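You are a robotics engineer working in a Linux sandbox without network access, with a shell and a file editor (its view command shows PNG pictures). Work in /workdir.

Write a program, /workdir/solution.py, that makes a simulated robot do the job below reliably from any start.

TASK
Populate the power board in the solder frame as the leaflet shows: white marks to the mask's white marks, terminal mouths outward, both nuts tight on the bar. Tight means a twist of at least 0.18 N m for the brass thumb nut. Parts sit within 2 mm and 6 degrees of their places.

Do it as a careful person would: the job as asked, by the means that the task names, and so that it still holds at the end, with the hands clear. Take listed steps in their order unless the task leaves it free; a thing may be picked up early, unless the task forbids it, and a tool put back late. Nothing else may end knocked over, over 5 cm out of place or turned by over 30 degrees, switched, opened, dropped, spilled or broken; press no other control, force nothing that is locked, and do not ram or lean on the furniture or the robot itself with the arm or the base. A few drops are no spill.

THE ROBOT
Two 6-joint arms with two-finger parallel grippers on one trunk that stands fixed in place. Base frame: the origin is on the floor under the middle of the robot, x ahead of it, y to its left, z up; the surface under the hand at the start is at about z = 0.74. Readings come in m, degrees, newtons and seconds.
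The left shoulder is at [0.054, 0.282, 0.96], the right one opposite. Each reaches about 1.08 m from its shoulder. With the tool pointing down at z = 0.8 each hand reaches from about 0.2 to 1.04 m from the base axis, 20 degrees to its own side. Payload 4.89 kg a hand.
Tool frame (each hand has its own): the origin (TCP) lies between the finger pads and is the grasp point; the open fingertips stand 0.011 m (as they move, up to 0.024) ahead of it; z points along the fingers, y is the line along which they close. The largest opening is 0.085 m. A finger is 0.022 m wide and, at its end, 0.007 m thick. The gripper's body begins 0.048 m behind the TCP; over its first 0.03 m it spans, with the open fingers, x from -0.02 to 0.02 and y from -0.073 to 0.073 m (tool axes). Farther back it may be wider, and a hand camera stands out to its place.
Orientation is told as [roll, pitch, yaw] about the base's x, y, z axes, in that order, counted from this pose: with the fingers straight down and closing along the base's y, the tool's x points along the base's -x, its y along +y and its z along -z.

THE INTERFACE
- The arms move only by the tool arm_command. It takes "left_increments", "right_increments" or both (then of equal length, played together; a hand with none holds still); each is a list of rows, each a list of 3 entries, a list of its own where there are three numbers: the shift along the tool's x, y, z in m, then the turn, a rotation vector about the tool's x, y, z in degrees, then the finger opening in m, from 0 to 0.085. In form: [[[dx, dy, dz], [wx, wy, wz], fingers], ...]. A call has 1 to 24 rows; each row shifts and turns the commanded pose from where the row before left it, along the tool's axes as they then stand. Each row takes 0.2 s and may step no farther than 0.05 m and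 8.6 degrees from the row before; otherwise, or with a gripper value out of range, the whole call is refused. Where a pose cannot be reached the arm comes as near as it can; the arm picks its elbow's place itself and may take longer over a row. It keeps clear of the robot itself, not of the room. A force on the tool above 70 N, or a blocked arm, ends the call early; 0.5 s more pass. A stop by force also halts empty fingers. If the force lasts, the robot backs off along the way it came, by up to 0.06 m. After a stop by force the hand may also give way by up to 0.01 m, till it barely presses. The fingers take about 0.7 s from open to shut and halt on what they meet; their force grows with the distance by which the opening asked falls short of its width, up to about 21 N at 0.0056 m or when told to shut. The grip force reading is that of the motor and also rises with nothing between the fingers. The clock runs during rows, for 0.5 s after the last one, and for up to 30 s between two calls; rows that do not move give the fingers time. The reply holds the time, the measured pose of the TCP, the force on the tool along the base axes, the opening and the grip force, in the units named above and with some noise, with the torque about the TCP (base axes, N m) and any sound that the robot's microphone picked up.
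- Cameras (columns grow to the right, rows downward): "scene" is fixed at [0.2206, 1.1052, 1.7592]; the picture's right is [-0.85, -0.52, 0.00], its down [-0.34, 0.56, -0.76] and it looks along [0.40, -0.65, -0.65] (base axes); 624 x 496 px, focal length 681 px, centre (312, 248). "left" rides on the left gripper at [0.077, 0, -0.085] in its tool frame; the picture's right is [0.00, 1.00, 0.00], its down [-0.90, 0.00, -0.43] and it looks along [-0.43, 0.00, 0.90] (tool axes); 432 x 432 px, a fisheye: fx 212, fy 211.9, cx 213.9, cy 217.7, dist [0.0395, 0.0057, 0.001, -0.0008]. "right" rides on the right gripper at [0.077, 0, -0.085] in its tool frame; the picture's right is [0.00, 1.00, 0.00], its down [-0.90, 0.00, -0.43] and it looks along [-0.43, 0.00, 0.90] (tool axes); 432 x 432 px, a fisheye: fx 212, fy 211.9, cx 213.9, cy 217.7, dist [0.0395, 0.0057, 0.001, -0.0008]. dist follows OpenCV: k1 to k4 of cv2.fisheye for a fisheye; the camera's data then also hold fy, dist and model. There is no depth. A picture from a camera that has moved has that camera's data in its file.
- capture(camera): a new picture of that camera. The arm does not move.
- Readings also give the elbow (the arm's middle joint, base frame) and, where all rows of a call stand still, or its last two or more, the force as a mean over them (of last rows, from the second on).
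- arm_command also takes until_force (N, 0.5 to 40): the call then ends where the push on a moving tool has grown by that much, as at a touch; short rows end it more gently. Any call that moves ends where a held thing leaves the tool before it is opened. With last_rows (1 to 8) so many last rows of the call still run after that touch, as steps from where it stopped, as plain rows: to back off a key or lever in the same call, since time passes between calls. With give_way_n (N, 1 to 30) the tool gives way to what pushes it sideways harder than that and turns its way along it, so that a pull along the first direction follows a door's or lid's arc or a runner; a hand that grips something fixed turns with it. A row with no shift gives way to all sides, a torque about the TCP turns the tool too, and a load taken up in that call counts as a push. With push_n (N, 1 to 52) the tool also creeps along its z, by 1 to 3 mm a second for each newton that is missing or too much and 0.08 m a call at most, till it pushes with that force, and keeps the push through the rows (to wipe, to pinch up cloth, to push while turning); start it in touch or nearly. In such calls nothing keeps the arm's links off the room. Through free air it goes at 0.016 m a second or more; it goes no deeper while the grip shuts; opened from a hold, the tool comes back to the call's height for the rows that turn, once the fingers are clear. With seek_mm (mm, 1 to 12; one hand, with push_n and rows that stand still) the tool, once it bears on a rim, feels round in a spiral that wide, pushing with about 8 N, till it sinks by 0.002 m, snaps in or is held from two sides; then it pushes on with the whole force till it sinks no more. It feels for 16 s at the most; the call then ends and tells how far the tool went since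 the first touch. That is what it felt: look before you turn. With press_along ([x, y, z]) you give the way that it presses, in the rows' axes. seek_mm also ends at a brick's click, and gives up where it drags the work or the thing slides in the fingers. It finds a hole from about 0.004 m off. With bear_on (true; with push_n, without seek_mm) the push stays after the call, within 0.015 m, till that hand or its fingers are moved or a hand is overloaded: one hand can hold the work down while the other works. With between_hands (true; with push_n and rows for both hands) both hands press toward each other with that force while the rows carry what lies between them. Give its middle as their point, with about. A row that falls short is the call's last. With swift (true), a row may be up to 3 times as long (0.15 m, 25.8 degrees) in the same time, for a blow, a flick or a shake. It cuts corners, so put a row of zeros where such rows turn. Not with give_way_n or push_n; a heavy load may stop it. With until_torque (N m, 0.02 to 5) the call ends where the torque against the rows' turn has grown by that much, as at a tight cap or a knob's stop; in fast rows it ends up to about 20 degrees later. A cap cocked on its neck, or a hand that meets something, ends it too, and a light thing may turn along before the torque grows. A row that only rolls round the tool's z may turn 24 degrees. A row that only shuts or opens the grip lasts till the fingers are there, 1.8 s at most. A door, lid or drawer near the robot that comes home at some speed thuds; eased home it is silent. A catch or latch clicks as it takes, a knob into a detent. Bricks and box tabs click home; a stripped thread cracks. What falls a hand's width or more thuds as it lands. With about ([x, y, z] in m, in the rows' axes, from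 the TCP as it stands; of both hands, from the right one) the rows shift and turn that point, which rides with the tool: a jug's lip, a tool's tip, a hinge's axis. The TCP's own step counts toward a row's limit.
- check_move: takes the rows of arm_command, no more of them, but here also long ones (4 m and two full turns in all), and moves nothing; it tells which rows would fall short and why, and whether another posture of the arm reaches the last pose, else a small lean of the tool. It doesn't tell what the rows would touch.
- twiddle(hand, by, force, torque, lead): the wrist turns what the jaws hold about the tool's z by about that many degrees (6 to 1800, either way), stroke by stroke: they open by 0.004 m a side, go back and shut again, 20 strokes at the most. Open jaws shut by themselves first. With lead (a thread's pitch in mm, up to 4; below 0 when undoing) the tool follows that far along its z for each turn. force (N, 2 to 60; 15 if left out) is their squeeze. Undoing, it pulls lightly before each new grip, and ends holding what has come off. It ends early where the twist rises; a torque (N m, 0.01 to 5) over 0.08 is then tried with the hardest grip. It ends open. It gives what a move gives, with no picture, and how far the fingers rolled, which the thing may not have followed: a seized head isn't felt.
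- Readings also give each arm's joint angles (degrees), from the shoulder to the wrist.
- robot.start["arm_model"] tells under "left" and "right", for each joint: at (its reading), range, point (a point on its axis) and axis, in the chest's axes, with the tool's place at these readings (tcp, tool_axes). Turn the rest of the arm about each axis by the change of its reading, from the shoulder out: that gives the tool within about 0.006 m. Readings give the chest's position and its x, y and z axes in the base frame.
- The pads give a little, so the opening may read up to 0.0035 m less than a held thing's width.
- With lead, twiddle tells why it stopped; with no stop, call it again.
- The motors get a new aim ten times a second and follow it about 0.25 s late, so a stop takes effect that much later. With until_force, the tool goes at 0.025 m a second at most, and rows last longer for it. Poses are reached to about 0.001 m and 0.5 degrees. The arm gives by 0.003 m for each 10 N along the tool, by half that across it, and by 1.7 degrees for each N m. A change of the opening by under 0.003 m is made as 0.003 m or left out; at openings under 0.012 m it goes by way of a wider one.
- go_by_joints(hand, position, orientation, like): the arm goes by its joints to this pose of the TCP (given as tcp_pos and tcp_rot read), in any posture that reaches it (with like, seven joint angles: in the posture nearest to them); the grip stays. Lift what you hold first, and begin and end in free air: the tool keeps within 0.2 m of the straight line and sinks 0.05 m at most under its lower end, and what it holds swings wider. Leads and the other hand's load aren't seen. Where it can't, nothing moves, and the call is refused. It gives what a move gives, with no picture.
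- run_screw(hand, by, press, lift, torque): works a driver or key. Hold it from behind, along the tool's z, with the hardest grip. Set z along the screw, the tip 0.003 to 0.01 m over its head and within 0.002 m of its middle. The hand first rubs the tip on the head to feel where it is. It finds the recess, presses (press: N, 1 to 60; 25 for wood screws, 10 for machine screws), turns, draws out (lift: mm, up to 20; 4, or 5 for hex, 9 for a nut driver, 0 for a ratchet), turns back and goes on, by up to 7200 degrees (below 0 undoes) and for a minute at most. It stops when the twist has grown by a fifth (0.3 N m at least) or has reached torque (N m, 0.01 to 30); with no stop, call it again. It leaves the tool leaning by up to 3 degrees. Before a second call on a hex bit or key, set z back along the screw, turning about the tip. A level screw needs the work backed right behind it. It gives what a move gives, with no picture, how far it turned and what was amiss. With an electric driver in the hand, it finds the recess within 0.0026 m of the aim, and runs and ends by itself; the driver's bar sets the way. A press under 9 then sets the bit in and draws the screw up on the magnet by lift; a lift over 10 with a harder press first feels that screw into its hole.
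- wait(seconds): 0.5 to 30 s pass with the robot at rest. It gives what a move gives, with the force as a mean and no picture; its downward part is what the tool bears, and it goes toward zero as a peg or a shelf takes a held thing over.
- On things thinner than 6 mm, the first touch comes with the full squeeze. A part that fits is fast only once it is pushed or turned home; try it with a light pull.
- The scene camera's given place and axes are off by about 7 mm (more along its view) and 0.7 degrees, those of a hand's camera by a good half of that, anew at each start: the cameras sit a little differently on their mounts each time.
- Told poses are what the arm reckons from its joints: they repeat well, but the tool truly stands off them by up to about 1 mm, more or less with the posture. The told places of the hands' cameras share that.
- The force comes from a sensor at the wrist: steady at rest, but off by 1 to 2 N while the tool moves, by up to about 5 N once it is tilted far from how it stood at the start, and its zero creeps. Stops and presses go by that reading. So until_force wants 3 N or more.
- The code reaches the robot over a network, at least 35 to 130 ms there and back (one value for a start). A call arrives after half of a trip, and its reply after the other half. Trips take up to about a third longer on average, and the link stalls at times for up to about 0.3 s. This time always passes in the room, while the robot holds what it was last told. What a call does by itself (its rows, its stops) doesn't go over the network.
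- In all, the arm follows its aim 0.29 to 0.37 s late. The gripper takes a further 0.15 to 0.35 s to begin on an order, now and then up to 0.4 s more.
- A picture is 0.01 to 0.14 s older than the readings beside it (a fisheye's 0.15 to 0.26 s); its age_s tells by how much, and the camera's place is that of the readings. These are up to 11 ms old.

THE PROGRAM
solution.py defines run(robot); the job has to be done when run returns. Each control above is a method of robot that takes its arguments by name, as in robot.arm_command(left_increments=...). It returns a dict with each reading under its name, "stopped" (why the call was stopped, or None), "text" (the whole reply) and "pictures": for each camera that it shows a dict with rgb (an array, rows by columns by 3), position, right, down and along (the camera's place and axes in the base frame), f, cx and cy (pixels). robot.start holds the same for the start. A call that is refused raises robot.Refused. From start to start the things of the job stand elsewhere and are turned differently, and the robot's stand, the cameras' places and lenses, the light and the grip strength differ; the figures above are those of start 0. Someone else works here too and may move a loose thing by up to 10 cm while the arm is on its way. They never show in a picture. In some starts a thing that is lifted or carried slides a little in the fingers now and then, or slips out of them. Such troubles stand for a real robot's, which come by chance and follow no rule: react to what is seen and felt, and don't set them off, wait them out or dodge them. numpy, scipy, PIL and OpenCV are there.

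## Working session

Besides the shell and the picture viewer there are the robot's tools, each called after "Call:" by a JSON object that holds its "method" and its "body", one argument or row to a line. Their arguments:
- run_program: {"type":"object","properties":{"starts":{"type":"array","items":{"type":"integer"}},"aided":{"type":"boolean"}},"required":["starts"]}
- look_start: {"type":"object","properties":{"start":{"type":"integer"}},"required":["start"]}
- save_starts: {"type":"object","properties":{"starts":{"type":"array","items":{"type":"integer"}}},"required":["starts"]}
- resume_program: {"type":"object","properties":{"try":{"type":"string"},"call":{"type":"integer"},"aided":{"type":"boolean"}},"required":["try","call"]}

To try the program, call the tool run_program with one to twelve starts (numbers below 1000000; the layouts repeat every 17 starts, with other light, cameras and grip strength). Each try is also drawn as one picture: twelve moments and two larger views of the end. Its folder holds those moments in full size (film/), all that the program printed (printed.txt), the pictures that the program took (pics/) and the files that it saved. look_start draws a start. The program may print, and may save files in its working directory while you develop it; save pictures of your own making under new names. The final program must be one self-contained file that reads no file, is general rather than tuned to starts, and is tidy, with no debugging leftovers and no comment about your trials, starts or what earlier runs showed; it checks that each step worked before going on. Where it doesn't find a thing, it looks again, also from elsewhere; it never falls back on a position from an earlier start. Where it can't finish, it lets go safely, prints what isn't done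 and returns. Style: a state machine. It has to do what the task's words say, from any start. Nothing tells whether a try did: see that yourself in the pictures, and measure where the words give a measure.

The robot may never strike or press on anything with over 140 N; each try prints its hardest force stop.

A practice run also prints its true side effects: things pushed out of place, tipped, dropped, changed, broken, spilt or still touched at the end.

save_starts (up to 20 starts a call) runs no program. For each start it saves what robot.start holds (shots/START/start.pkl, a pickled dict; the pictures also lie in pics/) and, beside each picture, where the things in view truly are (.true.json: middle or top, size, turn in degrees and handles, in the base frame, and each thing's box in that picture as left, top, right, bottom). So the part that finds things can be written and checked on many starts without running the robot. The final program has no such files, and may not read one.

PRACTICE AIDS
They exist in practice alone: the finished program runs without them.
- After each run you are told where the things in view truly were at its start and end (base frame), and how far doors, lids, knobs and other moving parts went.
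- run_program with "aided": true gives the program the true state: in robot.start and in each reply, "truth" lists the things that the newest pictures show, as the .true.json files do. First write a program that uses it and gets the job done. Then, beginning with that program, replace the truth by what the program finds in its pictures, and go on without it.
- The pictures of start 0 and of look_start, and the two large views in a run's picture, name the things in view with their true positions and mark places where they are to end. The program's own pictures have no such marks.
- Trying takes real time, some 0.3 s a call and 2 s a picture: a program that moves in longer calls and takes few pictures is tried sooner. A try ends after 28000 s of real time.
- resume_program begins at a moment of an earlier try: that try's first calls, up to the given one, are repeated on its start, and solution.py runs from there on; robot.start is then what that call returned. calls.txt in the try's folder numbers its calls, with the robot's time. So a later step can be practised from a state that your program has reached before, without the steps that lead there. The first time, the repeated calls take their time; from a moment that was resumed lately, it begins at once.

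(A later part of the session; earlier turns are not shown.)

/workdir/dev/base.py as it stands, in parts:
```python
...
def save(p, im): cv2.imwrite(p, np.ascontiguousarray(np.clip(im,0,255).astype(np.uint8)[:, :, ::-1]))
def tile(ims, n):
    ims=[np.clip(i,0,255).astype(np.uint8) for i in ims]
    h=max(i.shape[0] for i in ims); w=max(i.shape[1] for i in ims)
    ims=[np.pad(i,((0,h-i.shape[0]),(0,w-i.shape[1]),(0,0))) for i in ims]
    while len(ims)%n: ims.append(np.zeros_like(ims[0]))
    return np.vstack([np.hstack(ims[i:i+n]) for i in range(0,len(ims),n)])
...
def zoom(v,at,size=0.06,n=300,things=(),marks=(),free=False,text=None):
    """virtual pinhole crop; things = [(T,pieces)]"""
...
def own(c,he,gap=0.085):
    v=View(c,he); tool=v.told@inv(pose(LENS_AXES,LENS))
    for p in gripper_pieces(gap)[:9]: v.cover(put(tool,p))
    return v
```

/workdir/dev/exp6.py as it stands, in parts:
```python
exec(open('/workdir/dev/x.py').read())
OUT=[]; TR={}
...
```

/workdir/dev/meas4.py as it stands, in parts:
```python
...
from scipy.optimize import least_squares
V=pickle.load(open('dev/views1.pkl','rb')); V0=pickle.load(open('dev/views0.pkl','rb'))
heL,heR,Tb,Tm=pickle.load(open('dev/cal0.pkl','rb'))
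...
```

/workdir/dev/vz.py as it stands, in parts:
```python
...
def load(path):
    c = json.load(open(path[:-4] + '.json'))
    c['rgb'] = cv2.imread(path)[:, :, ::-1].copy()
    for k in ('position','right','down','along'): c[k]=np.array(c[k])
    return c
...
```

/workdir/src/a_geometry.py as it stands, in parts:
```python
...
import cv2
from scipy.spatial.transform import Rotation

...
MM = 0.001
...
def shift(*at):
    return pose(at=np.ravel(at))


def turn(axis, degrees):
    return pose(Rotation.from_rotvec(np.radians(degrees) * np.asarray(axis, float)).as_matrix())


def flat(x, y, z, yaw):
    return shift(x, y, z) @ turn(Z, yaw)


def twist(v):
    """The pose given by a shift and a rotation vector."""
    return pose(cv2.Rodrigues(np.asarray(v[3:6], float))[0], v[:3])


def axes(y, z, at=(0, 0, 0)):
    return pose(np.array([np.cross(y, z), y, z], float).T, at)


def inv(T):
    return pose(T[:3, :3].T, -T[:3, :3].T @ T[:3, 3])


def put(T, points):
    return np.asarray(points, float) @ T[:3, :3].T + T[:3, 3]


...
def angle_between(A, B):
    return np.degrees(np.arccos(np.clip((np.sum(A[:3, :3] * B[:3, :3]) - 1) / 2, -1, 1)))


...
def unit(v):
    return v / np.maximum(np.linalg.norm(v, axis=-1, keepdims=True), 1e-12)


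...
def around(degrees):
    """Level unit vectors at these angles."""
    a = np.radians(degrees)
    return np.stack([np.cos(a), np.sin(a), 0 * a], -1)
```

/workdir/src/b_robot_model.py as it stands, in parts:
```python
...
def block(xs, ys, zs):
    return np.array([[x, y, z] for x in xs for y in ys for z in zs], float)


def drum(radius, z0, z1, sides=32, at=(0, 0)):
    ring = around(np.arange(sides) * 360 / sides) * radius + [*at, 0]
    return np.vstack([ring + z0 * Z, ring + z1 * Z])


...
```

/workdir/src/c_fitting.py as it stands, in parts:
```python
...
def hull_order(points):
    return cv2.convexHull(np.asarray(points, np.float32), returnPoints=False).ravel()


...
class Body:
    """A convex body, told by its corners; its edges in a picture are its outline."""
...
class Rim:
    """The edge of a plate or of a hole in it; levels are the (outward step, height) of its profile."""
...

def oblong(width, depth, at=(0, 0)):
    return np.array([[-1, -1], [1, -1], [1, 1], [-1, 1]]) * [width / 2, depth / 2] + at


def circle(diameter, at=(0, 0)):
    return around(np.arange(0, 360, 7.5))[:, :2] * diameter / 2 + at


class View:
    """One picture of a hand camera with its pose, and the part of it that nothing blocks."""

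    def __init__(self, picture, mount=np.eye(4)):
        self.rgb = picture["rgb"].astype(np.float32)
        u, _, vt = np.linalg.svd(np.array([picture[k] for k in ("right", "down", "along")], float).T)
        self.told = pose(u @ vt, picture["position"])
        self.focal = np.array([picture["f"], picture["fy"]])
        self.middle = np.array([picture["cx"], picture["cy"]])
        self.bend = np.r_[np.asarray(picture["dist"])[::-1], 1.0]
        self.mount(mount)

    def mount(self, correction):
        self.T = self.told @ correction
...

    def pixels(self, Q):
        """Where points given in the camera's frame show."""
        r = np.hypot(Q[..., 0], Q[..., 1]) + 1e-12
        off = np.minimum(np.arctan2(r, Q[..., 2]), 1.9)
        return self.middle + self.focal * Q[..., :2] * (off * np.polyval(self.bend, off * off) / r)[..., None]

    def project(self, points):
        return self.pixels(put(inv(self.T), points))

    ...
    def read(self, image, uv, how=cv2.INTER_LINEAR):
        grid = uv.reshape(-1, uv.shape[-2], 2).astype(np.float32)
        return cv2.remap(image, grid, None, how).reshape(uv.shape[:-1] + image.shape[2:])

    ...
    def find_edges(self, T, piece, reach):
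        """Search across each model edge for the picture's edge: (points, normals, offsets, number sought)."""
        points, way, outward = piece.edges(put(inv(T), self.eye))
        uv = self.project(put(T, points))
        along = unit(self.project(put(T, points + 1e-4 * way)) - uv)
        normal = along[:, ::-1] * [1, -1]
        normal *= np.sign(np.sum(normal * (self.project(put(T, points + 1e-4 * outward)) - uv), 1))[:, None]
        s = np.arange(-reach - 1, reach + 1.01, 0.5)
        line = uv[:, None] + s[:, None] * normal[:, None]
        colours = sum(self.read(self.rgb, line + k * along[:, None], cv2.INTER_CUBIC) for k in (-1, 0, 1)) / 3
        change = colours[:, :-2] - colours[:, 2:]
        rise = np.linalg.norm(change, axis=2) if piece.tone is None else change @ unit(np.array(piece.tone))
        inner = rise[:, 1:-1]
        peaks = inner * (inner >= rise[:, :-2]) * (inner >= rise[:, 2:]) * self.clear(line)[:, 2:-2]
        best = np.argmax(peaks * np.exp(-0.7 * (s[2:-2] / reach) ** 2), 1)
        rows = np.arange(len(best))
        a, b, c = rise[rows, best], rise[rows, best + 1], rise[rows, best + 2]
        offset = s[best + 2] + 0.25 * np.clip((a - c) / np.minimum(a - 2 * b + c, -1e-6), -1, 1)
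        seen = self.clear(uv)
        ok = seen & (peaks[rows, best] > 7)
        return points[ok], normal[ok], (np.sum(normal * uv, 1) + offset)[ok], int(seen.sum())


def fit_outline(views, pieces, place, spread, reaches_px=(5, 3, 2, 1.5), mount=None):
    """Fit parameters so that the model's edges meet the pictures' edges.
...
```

View /workdir/v/a.png

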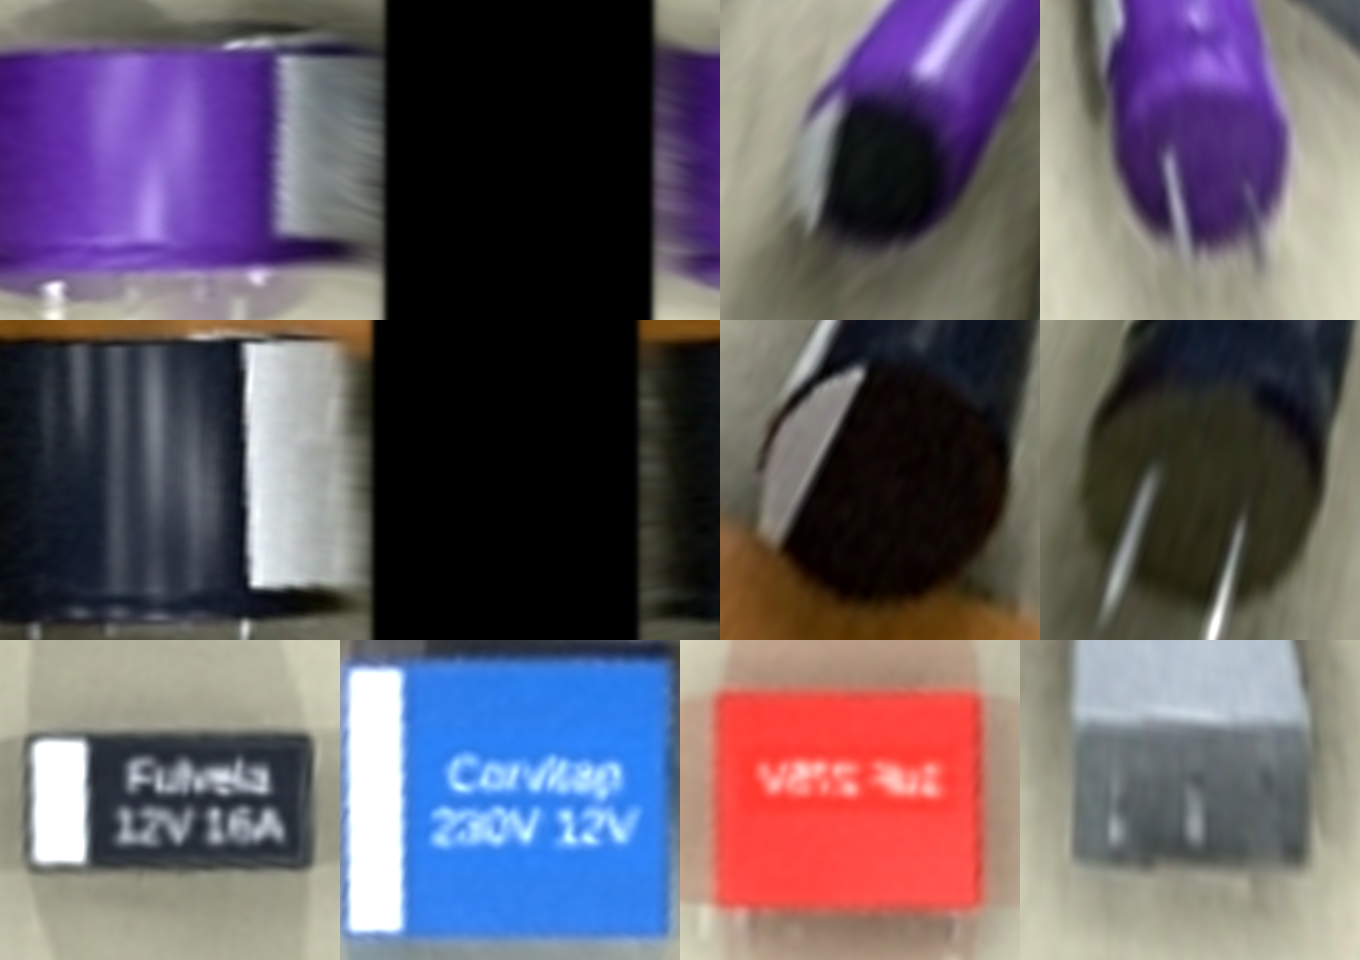

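```bash
cd /workdir; python3 - <<'E'
s=open('src/c_fitting.py').read()
s=s.replace('''def oblong(''','''class Print:
    """Straight borders of white print: each is (from, to, the way out of the white, the face's normal)."""

    tone = (1, 1, 1)

    def __init__(self, *borders):
        rows = [(np.linspace(a, b, int(np.linalg.norm(np.subtract(a, b)) / 0.7)) * MM, unit(np.subtract(b, a)), out, up)
                for a, b, out, up in borders]
        self.points, self.way, self.outward, self.normal = (
            np.vstack([np.broadcast_to(row[i], row[0].shape) for row in rows]) for i in range(4))

    def edges(self, eye):
        facing = np.sum(unit(eye - self.points) * self.normal, 1) > 0.35
        return self.points[facing], self.way[facing], self.outward[facing]


def oblong(''')
s=s.replace('''class View:
    """One picture of a hand camera with its pose, and the part of it that nothing blocks."""

    def __init__(self, picture, mount=np.eye(4)):
        self.rgb = picture["rgb"].astype(np.float32)
''','''TABLE_COLOUR = np.array([190.0, 190.0, 169.0])


def all_of(*terms):
    return np.clip(np.minimum.reduce(terms), -1, 1)


def colour_evidence(rgb, name):
    """From -1 to 1: how surely each pixel of a balanced picture has the named colour."""
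    r, g, b = np.moveaxis(rgb + 10, -1, 0)
    warm, cool, light = np.log(r / g), np.log(b / g), np.maximum(np.maximum(r, g), b) - 10
    rules = dict(
        table=lambda: all_of((0.075 - np.hypot(warm, cool + 0.115)) / 0.025, (light - 80) / 20),
        white=lambda: all_of((0.13 - abs(warm)) / 0.04, (0.11 - abs(cool - 0.05)) / 0.03, (light - 110) / 25),
        grey=lambda: all_of((0.13 - abs(cool - warm - 0.14)) / 0.06, (0.11 - abs(warm + 0.06)) / 0.04,
                            (light - 50) / 25),
        black=lambda: all_of((92 - light) / 25, (0.5 - abs(warm)) / 0.15, (0.6 - abs(cool)) / 0.15),
        slate=lambda: all_of((135 - light) / 25, (0.45 - abs(warm)) / 0.1, (0.25 - abs(cool - 0.15)) / 0.08),
        red=lambda: all_of((warm - 0.52) / 0.15, (cool + 0.45) / 0.15, (0.3 - cool) / 0.15),
        pink=lambda: all_of((0.17 - abs(warm - 0.29)) / 0.06, (0.13 - abs(cool - 0.09)) / 0.05, (light - 110) / 25),
        purple=lambda: all_of((cool - 0.3) / 0.12, (warm - 0.02) / 0.1, (light - 45) / 20),
        blue=lambda: all_of((cool - 0.2) / 0.08, (-0.17 - warm) / 0.12, (light - 70) / 20),
        green=lambda: all_of((-0.22 - warm) / 0.12, (0.08 - cool) / 0.08, (light - 55) / 20),
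        orange=lambda: all_of((warm - 0.2) / 0.08, (-0.25 - cool) / 0.12, (cool + 0.35 + 2.2 * warm) / 0.2),
        brass=lambda: all_of((-0.28 - 2.4 * abs(warm - 0.12) - cool) / 0.15, (light - 55) / 20))
    return np.maximum.reduce([rules[word]() for word in name.split()]).astype(np.float32)


class View:
    """One picture of a hand camera with its pose, and the part of it that nothing blocks."""

    def __init__(self, picture, mount=np.eye(4)):
        self.rgb = picture["rgb"].astype(np.float32)
        self.maps = {}
''')
s=s.replace('''    def pixels(self, Q):''','''    def balance(self, cast, widths=(0.04, 0.03)):
        """Scale the colours so that the table gets its standard colour; returns the cast found."""
        sample = cv2.blur(self.rgb, (3, 3))[::4, ::4][self.free[::4, ::4] > 0]
        sample = sample[sample.min(1) > 70]
        tint, found, level = np.log(sample[:, ::2] / sample[:, 1:2]), cast, 185.0
        for width in widths:
            near = np.linalg.norm(tint - found, axis=1) < width
            if near.sum() > 400:
                found, level = np.median(tint[near], 0), np.median(sample[near, 1])
        self.rgb *= (TABLE_COLOUR / level / np.exp([cast[0], 0, cast[1]])).astype(np.float32)
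        return found

    def map(self, name):
        """A picture-sized map: "light", "ridge" (thin light lines) or the evidence for some colours."""
        if name not in self.maps:
            if name == "light":
                self.maps[name] = self.rgb.min(2)
            elif name == "ridge":
                thin = cv2.morphologyEx(self.map("light"), cv2.MORPH_TOPHAT, np.ones((4, 4), np.uint8), anchor=(1, 1))
                self.maps[name] = cv2.dilate(thin, cv2.getStructuringElement(cv2.MORPH_CROSS, (3, 3)))
            else:
                self.maps[name] = colour_evidence(cv2.GaussianBlur(self.rgb, (0, 0), 0.6), name)
        return self.maps[name]

    def pixels(self, Q):''')
s=s.replace('''np.ones((4, 4), np.uint8), anchor=(1, 1))''','''np.ones((5, 5), np.uint8))''')
s=s.replace('''        points, way, outward = piece.edges(put(inv(T), self.eye))
        uv =''','''        points, way, outward = piece.edges(put(inv(T), self.eye))
        if not len(points):
            return points, np.zeros((0, 2)), np.zeros(0), 0
        uv =''')
open('src/c_fitting.py','w').write(s)
E
cat > src/d_kinds.py <<'E'


# ---------------------------------------------------------------- what the things look like (sizes in mm)

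LEAD = 4.5
WHITE, DARK = (1, 1, 1), (-1, -1, -1)
HALF_TURNS = [np.eye(4), turn(Z, 180), turn(X, 180), turn(Y, 180)]
BOX_RESTS = [np.eye(4), turn(X, 90), turn(Y, 90)]


def brick(width, depth, height, at=(0, 0, 0)):
    return block((-width / 2, width / 2), (-depth / 2, depth / 2), (-height / 2, height / 2)) + at


def slab(width, depth, z0, z1, at=(0, 0)):
    return brick(width, depth, z1 - z0, (*at, (z0 + z1) / 2))


class Cue:
    """A sign of how a thing is turned: some spots are lighter than others (or than a level) by about step."""

    def __init__(self, light, dark, normal, step=60.0, image="light", slack=-0.2):
        self.light, self.dark = (spots if np.isscalar(spots) else np.array(spots) * MM for spots in (light, dark))
        self.normal, self.step, self.image, self.slack = np.array(normal, float), step, image, slack
        self.middle = (self.dark if np.isscalar(light) else self.light).mean(0)

    def judge(self, views, T):
        """For a stack of poses: near 1 where the sign shows, below 0 where it should show and does not."""
        total, weights = 0.0, 0.25
        for view in views:
            ray = view.eye - T[:, :3, :3] @ self.middle - T[:, :3, 3]
            weight = np.clip(np.sum(unit(ray) * (T[:, :3, :3] @ self.normal), 1) + self.slack, 0, 0.5)
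            weight *= np.minimum(0.16 / np.linalg.norm(ray, axis=1), 1.2) ** 2
            levels = []
            for spots in (self.light, self.dark):
                if not np.isscalar(spots):
                    uv = view.project(spots @ T[:, :3, :3].transpose(0, 2, 1) + T[:, None, :3, 3])
                    weight = weight * view.clear(uv).all(1)
                    spots = view.read(view.map(self.image), uv).mean(1)
                levels.append(spots)
            total = total + weight * (np.clip((levels[0] - levels[1]) / self.step, -0.3, 1.3) - 0.3)
            weights = weights + weight
        return total / weights


def lead_cue(leads, bottom):
    on = np.array([[x, y, bottom - z] for x, y in leads for z in (2.0, 2.8, 3.6)])
    return Cue(on, np.vstack([on + 3.5 * X, on - 3.5 * X]), -Z, 25.0, "ridge", 0.25)


def band_cue(width, depth, top):
    across = np.linspace(-0.35, 0.35, 5) * depth
    return Cue(block(np.array([2.2, 3.8]) - width / 2, across, [top]),
               block([7.6 - width / 2, width / 2 - 1.8], across, [top]), Z)


class Kind:
    """A sort of thing.

    solids: its convex pieces; edges: what shows in a picture; colour: its colour names;
    turns: the turns that keep its outline, told apart by the cues; rests: how it may lie on a table;
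    faces: for each closing direction of a grip, the solid that the pads bear on.
    """

    def __init__(self, name, colour, solids, edges=None, cues=(), turns=HALF_TURNS[:2], rests=BOX_RESTS[:1],
                 faces=(), leads=(), prints=(), pale=False, alike=(0,)):
        self.name, self.colour, self.cues, self.rests, self.pale = name, colour, cues, rests, pale
        self.solids = [solid * MM for solid in solids]
        self.edges, self.prints = edges or [Body(solid) for solid in solids], list(prints)
        self.turns, self.alike = np.array(turns), alike
        self.faces = [(around(angle), solid * MM) for angle, solid in faces]
        corners = np.vstack(self.solids)
        self.bottom, self.top = corners[:, 2].min(), corners[:, 2].max()
        tips = [[x * MM, y * MM, self.bottom - LEAD * MM] for x, y in leads]
        self.corners = np.vstack([corners] + tips)
        self.radius = np.linalg.norm(self.corners[:, :2], axis=1).max()
        self.round = len(faces) > 2


def box_part(name, colour, size, leads, cues, turns=HALF_TURNS, **more):
    body = brick(*size)
    return Kind(name, colour, [body], [Body(brick(*(np.array(size) - 0.4)))], cues + [lead_cue(leads, -size[2] / 2)],
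                turns, BOX_RESTS, [(0, body), (90, body)], leads, **more)


def can_part(name, colour, diameter, height, pitch):
    r, h = diameter / 2, height / 2
    body, leads, along = drum(r, -h, h, 48), [(-pitch, 0), (pitch, 0)], np.linspace(7 - h, h - 3, 5)

    def wall(*angles):
        return np.vstack([around(180.0 + angle) * r + along[:, None] * Z for angle in angles])

    cues = [Cue(wall(15 * s, 23 * s), wall(38 * s, 46 * s), around(180.0 + 30 * s)) for s in (1, -1)]
    cues += [Cue(block([-0.76 * r], (-0.3 * r, 0, 0.3 * r), [h]),
                 block((-0.35 * r, 0.3 * r), (-0.6 * r, 0, 0.6 * r), [h]), Z), lead_cue(leads, -h)]
    borders = [(around(180.0 + 30 * s) * r + (5.5 - h) * Z, around(180.0 + 30 * s) * r + (h - 1.5) * Z,
                around(180.0 + 120 * s), around(180.0 + 30 * s)) for s in (1, -1)]
    borders.append(((-0.58 * r, -0.62 * r, h), (-0.58 * r, 0.62 * r, h), X, Z))
    turns = [flip @ turn(Z, angle) for flip in HALF_TURNS[::2] for angle in range(0, 360, 4)]
    return Kind(name, colour, [body], [Body(drum(r - 0.15, 0.1 - h, h - 0.1, 48))], cues, turns, BOX_RESTS[:2],
                [(angle, body) for angle in range(0, 180, 15)], leads, [Print(*borders)], pale=True)


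def choke_part():
    base = slab(26, 17, -15.25, -6.25)
    ring = np.vstack([around(np.arange(0, 360, 12))[:, [0, 2, 1]] * (7.8 + 4.7 * np.cos(a)) + [0, 4.7 * np.sin(a), 2.75]
                      for a in np.radians(np.arange(-90, 91, 30))])
    disc = drum(12.5, -5, 5)[:, [0, 2, 1]] + [0, 0, 2.75]
    rests = [np.eye(4), turn(X, 102), turn(X, -102), turn(Y, 90), turn(Y, -90)]
    return Kind("choke", "black green orange", [base, disc], [Body(base), Body(ring)], turns=HALF_TURNS[:1],
                rests=rests, faces=[(0, base), (90, disc)], leads=block((-8, 8), (-5, 5), [0])[:, :2], alike=(0, 180))


def nut_part():
    head = drum(13, -2, 8)
    return Kind("nut", "brass", [head, drum(6, -8, -2)], [Body(drum(12.8, -2, 8))], turns=HALF_TURNS[:1],
                rests=[np.eye(4), turn(X, 180), turn(X, 90), turn(X, 55)],
                faces=[(angle, head) for angle in range(0, 180, 15)], alike=(0, 180))


BIG = can_part("large capacitor", "black", 25, 35, 5)
PURPLE = can_part("purple capacitor", "purple", 18, 27, 3.75)
CHOKE, NUT = choke_part(), nut_part()
RELAY = box_part("relay", "black", (29, 14, 22), block((-10.6, 4, 10.5), (-3.8, 3.8), [0])[:, :2],
                 [band_cue(29, 14, 11)], pale=True)
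TRANSFORMER = box_part("transformer", "blue", (33, 28, 27), [(-10, -10), (-10, 10), (7, -10), (7, 10)],
                       [band_cue(33, 28, 13.5)], [turn(X, a) @ T for a in (0, 90) for T in HALF_TURNS], pale=True)
FILM = box_part("film capacitor", "red", (27, 12, 22), [(-11, 0), (11, 0)],
                [Cue(block(range(-8, 9, 2), [6 * s], (1.5, 2.8)), block(range(-8, 9, 2), [6 * s], (-1.5, -2.8)),
                     s * Y, 35.0) for s in (1, -1)], alike=(0, 180))
TERMINAL = box_part("terminal", "grey", (24, 15, 22), [(-7.5, 2.5), (0, 2.5), (7.5, 2.5)],
                    [Cue(110.0, block((-10.8, -3.75, 3.75, 10.8), (-5, 0, 5), [11]), Z),
                     Cue(block((-10, -3.75, 3.75, 10), (-5, -2), [-11]), 40.0, -Z),
                     Cue(block((-7.5, 0, 7.5), [-7.5], (7, 8.5)), block((-7.5, 0, 7.5), [-7.5], (-3, -1)), -Y),
                     Cue(block((-7.5, 0, 7.5), [7.5], (-3, -1)), 40.0, Y)],
                    [turn(Y, a) @ T for a in (0, 90) for T in HALF_TURNS])
PARTS = {CHOKE: 1, BIG: 2, FILM: 2, TRANSFORMER: 1, PURPLE: 2, TERMINAL: 2, RELAY: 2, NUT: 2}

# The frame's axes: x along its length, y away from the posts, z up from the table.
LEDGE, BOARD_TOP, PLATE_TOP, MASK_TOP, SHOULDER, BAR_TOP, STUD_TOP = 8.4, 10.0, 13.0, 18.0, 37.3, 47.3, 59.0
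POSTS = [(-128, -44), (128, -44)]
PINS = [(-107.6, 36), (107.6, 36)]
HEAT_SINK = (0, 44)

# The leaflet's steps 4 to 7: part, middle of its window, and the turn that brings mark to mark or mouth outward.
WINDOWS = [(CHOKE, (43, 43), 0), (BIG, (-43, 43), 90), (BIG, (-80, 43), 90),
           (FILM, (80, 43), 0), (FILM, (-30, 0), 90), (TRANSFORMER, (-70, 0), 0),
           (PURPLE, (38, 0), 180), (PURPLE, (76, 0), 90),
           (TERMINAL, (-75, -44), 0), (TERMINAL, (75, -44), 0), (RELAY, (-26, -44), 0), (RELAY, (26, -44), 0)]


def window_outline(kind, at, yaw):
    width, depth = np.ptp(kind.solids[0][:, :2], axis=0) / MM + 0.6
    return circle(width, at) if kind.round else oblong(*((depth, width) if yaw % 180 else (width, depth)), at)


def frame_kind():
    posts = [drum(7.5, PLATE_TOP, SHOULDER, 24, at) for at in POSTS]
    solids = [slab(46, 168, 0, PLATE_TOP, (119 * s, 0)) for s in (1, -1)]
    solids += [slab(284, 24, 0, PLATE_TOP, (0, 72 * s)) for s in (1, -1)]
    solids += [slab(284, 10, 0, 19, (0, 79 * s)) for s in (1, -1)] + posts
    solids += [drum(2.6, SHOULDER, STUD_TOP, 8, at) for at in POSTS] + [drum(2, PLATE_TOP, 25, 8, at) for at in PINS]
    edges = [Rim(oblong(192, 120), [(0, 3), (0, 8)], DARK, hole=True)]
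    edges += [Rim(oblong(284, 10, (0, 79 * s)), [(0, 19)], WHITE) for s in (1, -1)] + [Body(post) for post in posts]
    label = np.arange(-28, 29, 4)
    cues = [Cue(block(label, [79], [19]), block(label, [-79], [19]), Z),
            Cue(block((-128, 128), (-47, -41), [SHOULDER]), block((-128, 128), (47, 41), [SHOULDER]), Z)]
    return Kind("frame", "slate", solids, edges, cues)


def board_kind():
    sink = slab(34, 20, 1.6, 33.6, HEAT_SINK)
    spots = block((-12, -6, 0, 6, 12), (40, 44, 48), [12])
    return Kind("board", "green", [slab(200, 128, 0, 1.6), sink],
                [Rim(oblong(200, 128), [(0, 1.6), (0, 0)], None), Body(sink, DARK, 1.5)],
                [Cue(spots * [1, -1, 1], spots, Z, 30.0)], faces=[(0, sink), (90, sink)])


def mask_kind():
    knob = drum(10, 15, 35)
    edges = [Rim(oblong(230, 136), [(0, 5), (0, 0)], (1, 0, -1)), Body(knob, DARK, 1.2)]
    edges += [Rim(window_outline(*window), [(0, 2.6), (0, 0)], (1, 0, -1), hole=True) for window in WINDOWS]
    label = block(np.arange(-22, 23, 4), (-64.5, -59.5), [5])
    return Kind("mask", "orange", [slab(230, 136, 0, 5), knob], edges, [Cue(label, label * [1, -1, 1], Z)],
                faces=[(angle, knob) for angle in range(0, 180, 15)])


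def bar_kind():
    body = slab(274, 16, 0, 10)
    return Kind("bar", "blue", [body, slab(170, 12, -4, 0)], [Body(body, step=1.5)], turns=HALF_TURNS[:1],
                faces=[(90, slab(40, 16, 0, 10))], alike=(0, 180))


FRAME, BOARD, MASK, BAR = frame_kind(), board_kind(), mask_kind(), bar_kind()
FOAM = Kind("foam", "pink", [slab(178, 116, 0, 11)], [Rim(oblong(170, 108), [(0, 11)], (0, -1, 0))],
            turns=HALF_TURNS[:1])
E
cat > src/e_finding.py <<'E'


# ---------------------------------------------------------------- finding things in pictures

TABLE = 0.74
CHART_CORNER, CHART_STEP, CHART_SHAPE = np.array([0.48, -0.72]), 0.002, (400, 780)


def chart_points(height):
    cells = np.stack(np.indices(CHART_SHAPE), -1) * CHART_STEP + CHART_CORNER
    return np.dstack([cells, np.full(CHART_SHAPE, TABLE + height)])


def chart_cells(points):
    """The (row, column) of the table chart under each point."""
    cells = np.round((np.asarray(points)[..., :2] - CHART_CORNER) / CHART_STEP).astype(int)
    return tuple(np.clip(cells[..., i], 0, CHART_SHAPE[i] - 1) for i in (0, 1))


def chart(views, height, names):
    """The evidence for each colour on a level over the table, from all views; steep views count most."""
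    points = chart_points(height)
    totals, weights = np.zeros((len(names),) + CHART_SHAPE, np.float32), np.full(CHART_SHAPE, 1e-3, np.float32)
    for view in views:
        coarse = points[::4, ::4]
        near = np.argwhere(unit(view.eye - coarse)[..., 2] > 0.55) * 4
        if len(near):
            part = tuple(slice(near[:, i].min(), near[:, i].max() + 1) for i in (0, 1))
            uv = view.project(points[part])
            weight = view.clear(uv) * np.maximum(unit(view.eye - points[part])[..., 2] - 0.55, 0) ** 2
            weights[part] += weight
            for total, name in zip(totals, names):
                total[part] += weight * view.read(view.map(name), uv)
    return dict(zip(names, totals / weights))


def paint(image, T, corners, value=1.0, margin=0.0):
    """Fill the outline of a convex body, seen from above, into a chart."""
    cells = ((put(T, corners)[:, :2] - CHART_CORNER) / CHART_STEP)[:, ::-1]
    rim = [np.round(cells[hull_order(cells)] * 8).astype(np.int32)]
    cv2.fillPoly(image, rim, value, shift=3)
    if margin:
        cv2.polylines(image, rim, True, value, int(2 * margin / CHART_STEP) + 1, shift=3)


def disc(radius):
    return cv2.getStructuringElement(cv2.MORPH_ELLIPSE, (2 * int(round(radius / CHART_STEP)) + 1,) * 2)


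def match_flat(kind, evidence):
    """The level pose at which a large flat thing best covers the evidence of its colour, and how well (up to 1)."""
    half = int(kind.radius / CHART_STEP) + 8
    middle = CHART_CORNER + half * CHART_STEP
    best = (-1.0, None)
    for yaw in np.arange(0, 180, 2.5):
        shape = np.zeros((2 * half + 1,) * 2, np.uint8)
        for solid in kind.solids:
            paint(shape, flat(*middle, 0, yaw), solid)
        border = cv2.dilate(shape, disc(0.012)) - shape
        kernel = 0.3 * (shape / shape.sum() * 2.33 - border / border.sum())
        score = cv2.filter2D(evidence, -1, kernel.astype(np.float32), borderType=cv2.BORDER_CONSTANT)
        cell = np.unravel_index(np.argmax(score), score.shape)
        if score[cell] > best[0]:
            best = (score[cell], flat(*(CHART_CORNER + np.array(cell) * CHART_STEP), 0, yaw))
    return shift(0, 0, TABLE - kind.bottom) @ best[1], best[0]


def refine(kind, T, views, play, lean, reaches_px=(4, 3, 2, 1.5), prints=False):
    """Fit a pose to the edges, free by about play (m) and lean (rad) along and about the thing's axes."""
    spread = np.r_[np.broadcast_to(play, 3), np.broadcast_to(lean, 3)]
    x, share = fit_outline(views, kind.edges + kind.prints * prints, lambda x, k: T @ twist(x), spread, reaches_px)
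    return T @ twist(x), share


def orient(kind, T, views):
    """Of the poses with this outline, the one that the cues speak for, and by how much over any unlike one."""
    if not kind.cues:
        return T, 9.0
    poses = T @ kind.turns
    votes = sum(cue.judge(views, poses) for cue in kind.cues)
    best = poses[np.argmax(votes)]
    unlike = [min(angle_between(best @ turn(Z, yaw), P) for yaw in kind.alike) > 45 for P in poses]
    return best, votes.max() - votes[unlike].max()


def part_evidence(view, kind):
    """Like the view's map of the kind's colour, but white print does not count against it."""
    if not kind.pale:
        return view.map(kind.colour)
    return np.maximum(view.map(kind.colour), 0.6 * view.map("white") - 0.4)


def inside(corners, points, margin=0.0):
    planes = ConvexHull(corners).equations
    return (points @ planes[:, :3].T + planes[:, 3]).max(-1) <= margin


def probe_points(kind, cache={}):
    """Points just inside a part's surface, and points just outside it."""
    if kind not in cache:
        cloud = np.random.default_rng(0).uniform(-0.026, 0.026, (20000, 3))
        depth = [np.any([inside(solid, cloud, margin * MM) for solid in kind.solids], 0) for margin in (-3, -1, 2, 4)]
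        cache[kind] = cloud[depth[1] & ~depth[0]][:70], cloud[depth[3] & ~depth[2]][:50]
    return cache[kind]


def guesses(kind, views, near, span, ground, count):
    """Rough poses at which the part fills the space that has its colour in all views."""
    step, reach = 0.0015, 0.026
    corner = np.r_[near[:2] - span - reach, TABLE - 0.02]
    shape = (int(2 * (span + reach) / step) + 3,) * 2 + (int((ground + 0.075) / step) + 3,)
    voxels = (np.stack(np.indices(shape), -1) * step + corner).reshape(shape[0], -1, 3)
    total, seen, least = 0.0, 0.3, 1.0
    for view in views:
        uv = view.project(voxels)
        value, clear = view.read(part_evidence(view, kind), uv), view.clear(uv)
        total, seen, least = total + value * clear, seen + clear, np.minimum(least, np.where(clear, value, 1))
    fill, spill = (total / seen).ravel().astype(np.float32), least.ravel().astype(np.float32)
    strides = np.array([shape[1] * shape[2], shape[2], 1])
    offsets = np.arange(-span, span + 1e-6, step)
    lifts = np.arange(-0.0015, ground + 0.0061, step)
    within, without = probe_points(kind)
    leans = [(0, 0)] + [(lean, way) for lean in (14, 28) for way in range(0, 360, 60)]
    found = []
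    for rest in kind.rests:
        level = kind.round and abs(rest[2, 2]) > 0.99
        for yaw in range(0, 1 if level else 180 if kind.cues else 360, 15):
            for lean, way in leans:
                R = turn(Z, yaw) @ turn(around(float(way)), lean) @ rest
                places = np.stack(np.meshgrid(offsets + near[0], offsets + near[1],
                                              TABLE + lifts - put(R, np.vstack(kind.solids))[:, 2].min()), -1)
                cells = np.round((places.reshape(-1, 3) - corner) / step).astype(int)
                a, b = (np.round(put(R, points) / step).astype(int) @ strides for points in (within, without))
                start = (cells @ strides)[:, None]
                score = fill.take(start + a, mode="clip").mean(1) - 0.5 * spill.take(start + b, mode="clip").mean(1)
                k = np.argmax(score)
                found.append((score[k] - 0.002 * lean, shift(corner + cells[k] * step) @ R))
    chosen = []
    for score, T in sorted(found, key=lambda item: -item[0])[:80]:
        if len(chosen) < count and all(outline_gap(kind, T, other) > 0.0028 for other in chosen):
            chosen.append(T)
    return chosen


def outline_gap(kind, A, B, ways=unit(np.random.default_rng(1).normal(size=(60, 3)))):
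    """How far apart the surfaces of a part at two poses lie at most."""
    a, b = ((put(T, np.vstack(kind.solids)) @ ways.T).max(0) for T in (A, B))
    return abs(a - b).max()


def likeness(kind, T, views):
    """For each view, from -1 to 1: does the part's colour fill its outline and end there?"""
    marks = []
    for view in views:
        points, _, outward = Body(np.vstack([edge.corners for edge in kind.edges]) / MM).edges(put(inv(T), view.eye))
        rings = np.stack([points * 0.3, points * 0.65, points - 1.5 * MM * outward, points + 2.2 * MM * outward])
        uv = view.project(put(T, rings))
        value, clear = view.read(part_evidence(view, kind), uv), view.clear(uv)
        marks.append(np.sum(value * clear * [[0.15], [0.2], [0.3], [-0.35]]) / len(points) / max(clear.mean(), 0.5))
    return np.array(marks)


def locate_part(kind, views, near, span=0.012, ground=0.0, count=5):
    """The best pose of a part of this kind near a point, and its merit (above 1 for a good fit)."""
    best = (None, -9.0)
    for T in guesses(kind, views, near, span, ground, count):
        T, share = refine(kind, T, views, 0.002, 0.12, (3, 2, 1.5))
        merit = share + likeness(kind, T, views).mean()
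        if merit > best[1]:
            best = (T, merit)
    return best
E
sed -i 's/^from scipy.spatial.transform import Rotation/from scipy.spatial import ConvexHull\nfrom scipy.spatial.transform import Rotation/' src/a_geometry.py; sed -i '/^TABLE = 0.74$/d' src/f_arm.py
cat > /tmp/a.py <<'E'
exec(open('/workdir/dev/x.py').read())
V0=pickle.load(open('dev/views0.pkl','rb'))
ims=[]
for n,kind,he,p in [('relay',RELAY,heL,(.78,.521)),('trafo',TRANSFORMER,heL,(.774,.28)),('film',FILM,heL,(.689,.496)),('term',TERMINAL,heL,(.693,.169)),('purple',PURPLE,heL,(.713,.142)),('big',BIG,heR,(.854,-.14)),('choke',CHOKE,heL,(.686,-.014)),('nut',NUT,heL,(.712,.24))]:
    vs=[own(c,he) for c in V0[n][1:]]
    for v in vs: v.balance([.005,-.115])
    t=time.time(); T,m=locate_part(kind,vs,np.array(p)+.004); t=time.time()-t
    T,margin=orient(kind,T,vs); T,sh=refine(kind,T,vs,.001,.05,(2,1.5),True)
    print(n,'%.2f %.2f margin %.2f %.1fs'%(m,sh,margin,t),T[:3,3]*1000,T[:3,0],T[:3,2],likeness(kind,T,vs))
    if kind.colour.startswith('black'): print('   ',[(k.name,round(locate_part(k,vs,np.array(p))[1],2)) for k in (BIG,RELAY,CHOKE)])
    ims+=[zoom(v,T[:3,3],0.052,200,[(T,kind.edges+kind.prints)],put(T,[[-.012,0,kind.top]])) for v in vs]
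save('v/a.png',tile(ims,8))
E
python3 /tmp/a.py
```

```text
relay 1.67 0.91 margin 1.18 1.0s [779.972 521.649 755.844] [ 0.106  0.994 -0.006] [0.005 0.005 1.   ] [0.858 0.677 0.742 0.788]
    [('large capacitor', np.float64(0.71)), ('relay', np.float64(1.68)), ('choke', np.float64(1.03))]
trafo 1.78 0.88 margin 1.01 0.9s [774.563 280.369 758.287] [ 0.998  0.054 -0.015] [ 0.015 -0.003  1.   ] [0.912 0.822 0.937 0.907]
film 1.71 0.99 margin 2.57 1.1s [688.909 494.681 746.279] [ 1.    -0.011  0.009] [-0.01  -1.    -0.011] [0.78  0.695 0.714 0.667]
term 1.82 0.93 margin 1.53 0.7s [695.329 169.803 747.676] [ 0.097  0.995 -0.003] [ 0.995 -0.097  0.004] [0.98  0.94  0.686 0.969]
purple 1.70 0.86 margin 1.50 0.7s [714.749 144.716 749.089] [-0.849  0.528 -0.029] [ 0.528  0.849 -0.009] [0.949 0.821 0.714 0.891]
big 1.40 0.78 margin 1.82 0.4s [ 856.441 -140.6    755.148] [ 0.03   0.984 -0.175] [ 0.993 -0.009  0.117] [0.733 0.668 0.678 0.438]
    [('large capacitor', np.float64(1.4)), ('relay', np.float64(0.95)), ('choke', np.float64(0.86))]
choke 1.45 0.75 margin 9.00 2.0s [686.117 -13.506 760.259] [-0.136  0.991 -0.01 ] [-0.004  0.009  1.   ] [0.836 0.567 0.685 0.687]
    [('large capacitor', np.float64(0.44)), ('relay', np.float64(0.72)), ('choke', np.float64(1.44))]
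nut 1.88 0.92 margin 9.00 1.4s [708.481 234.777 753.751] [ 0.999 -0.003  0.037] [ 0.037 -0.    -0.999] [0.966 0.981 0.959 0.978]
```

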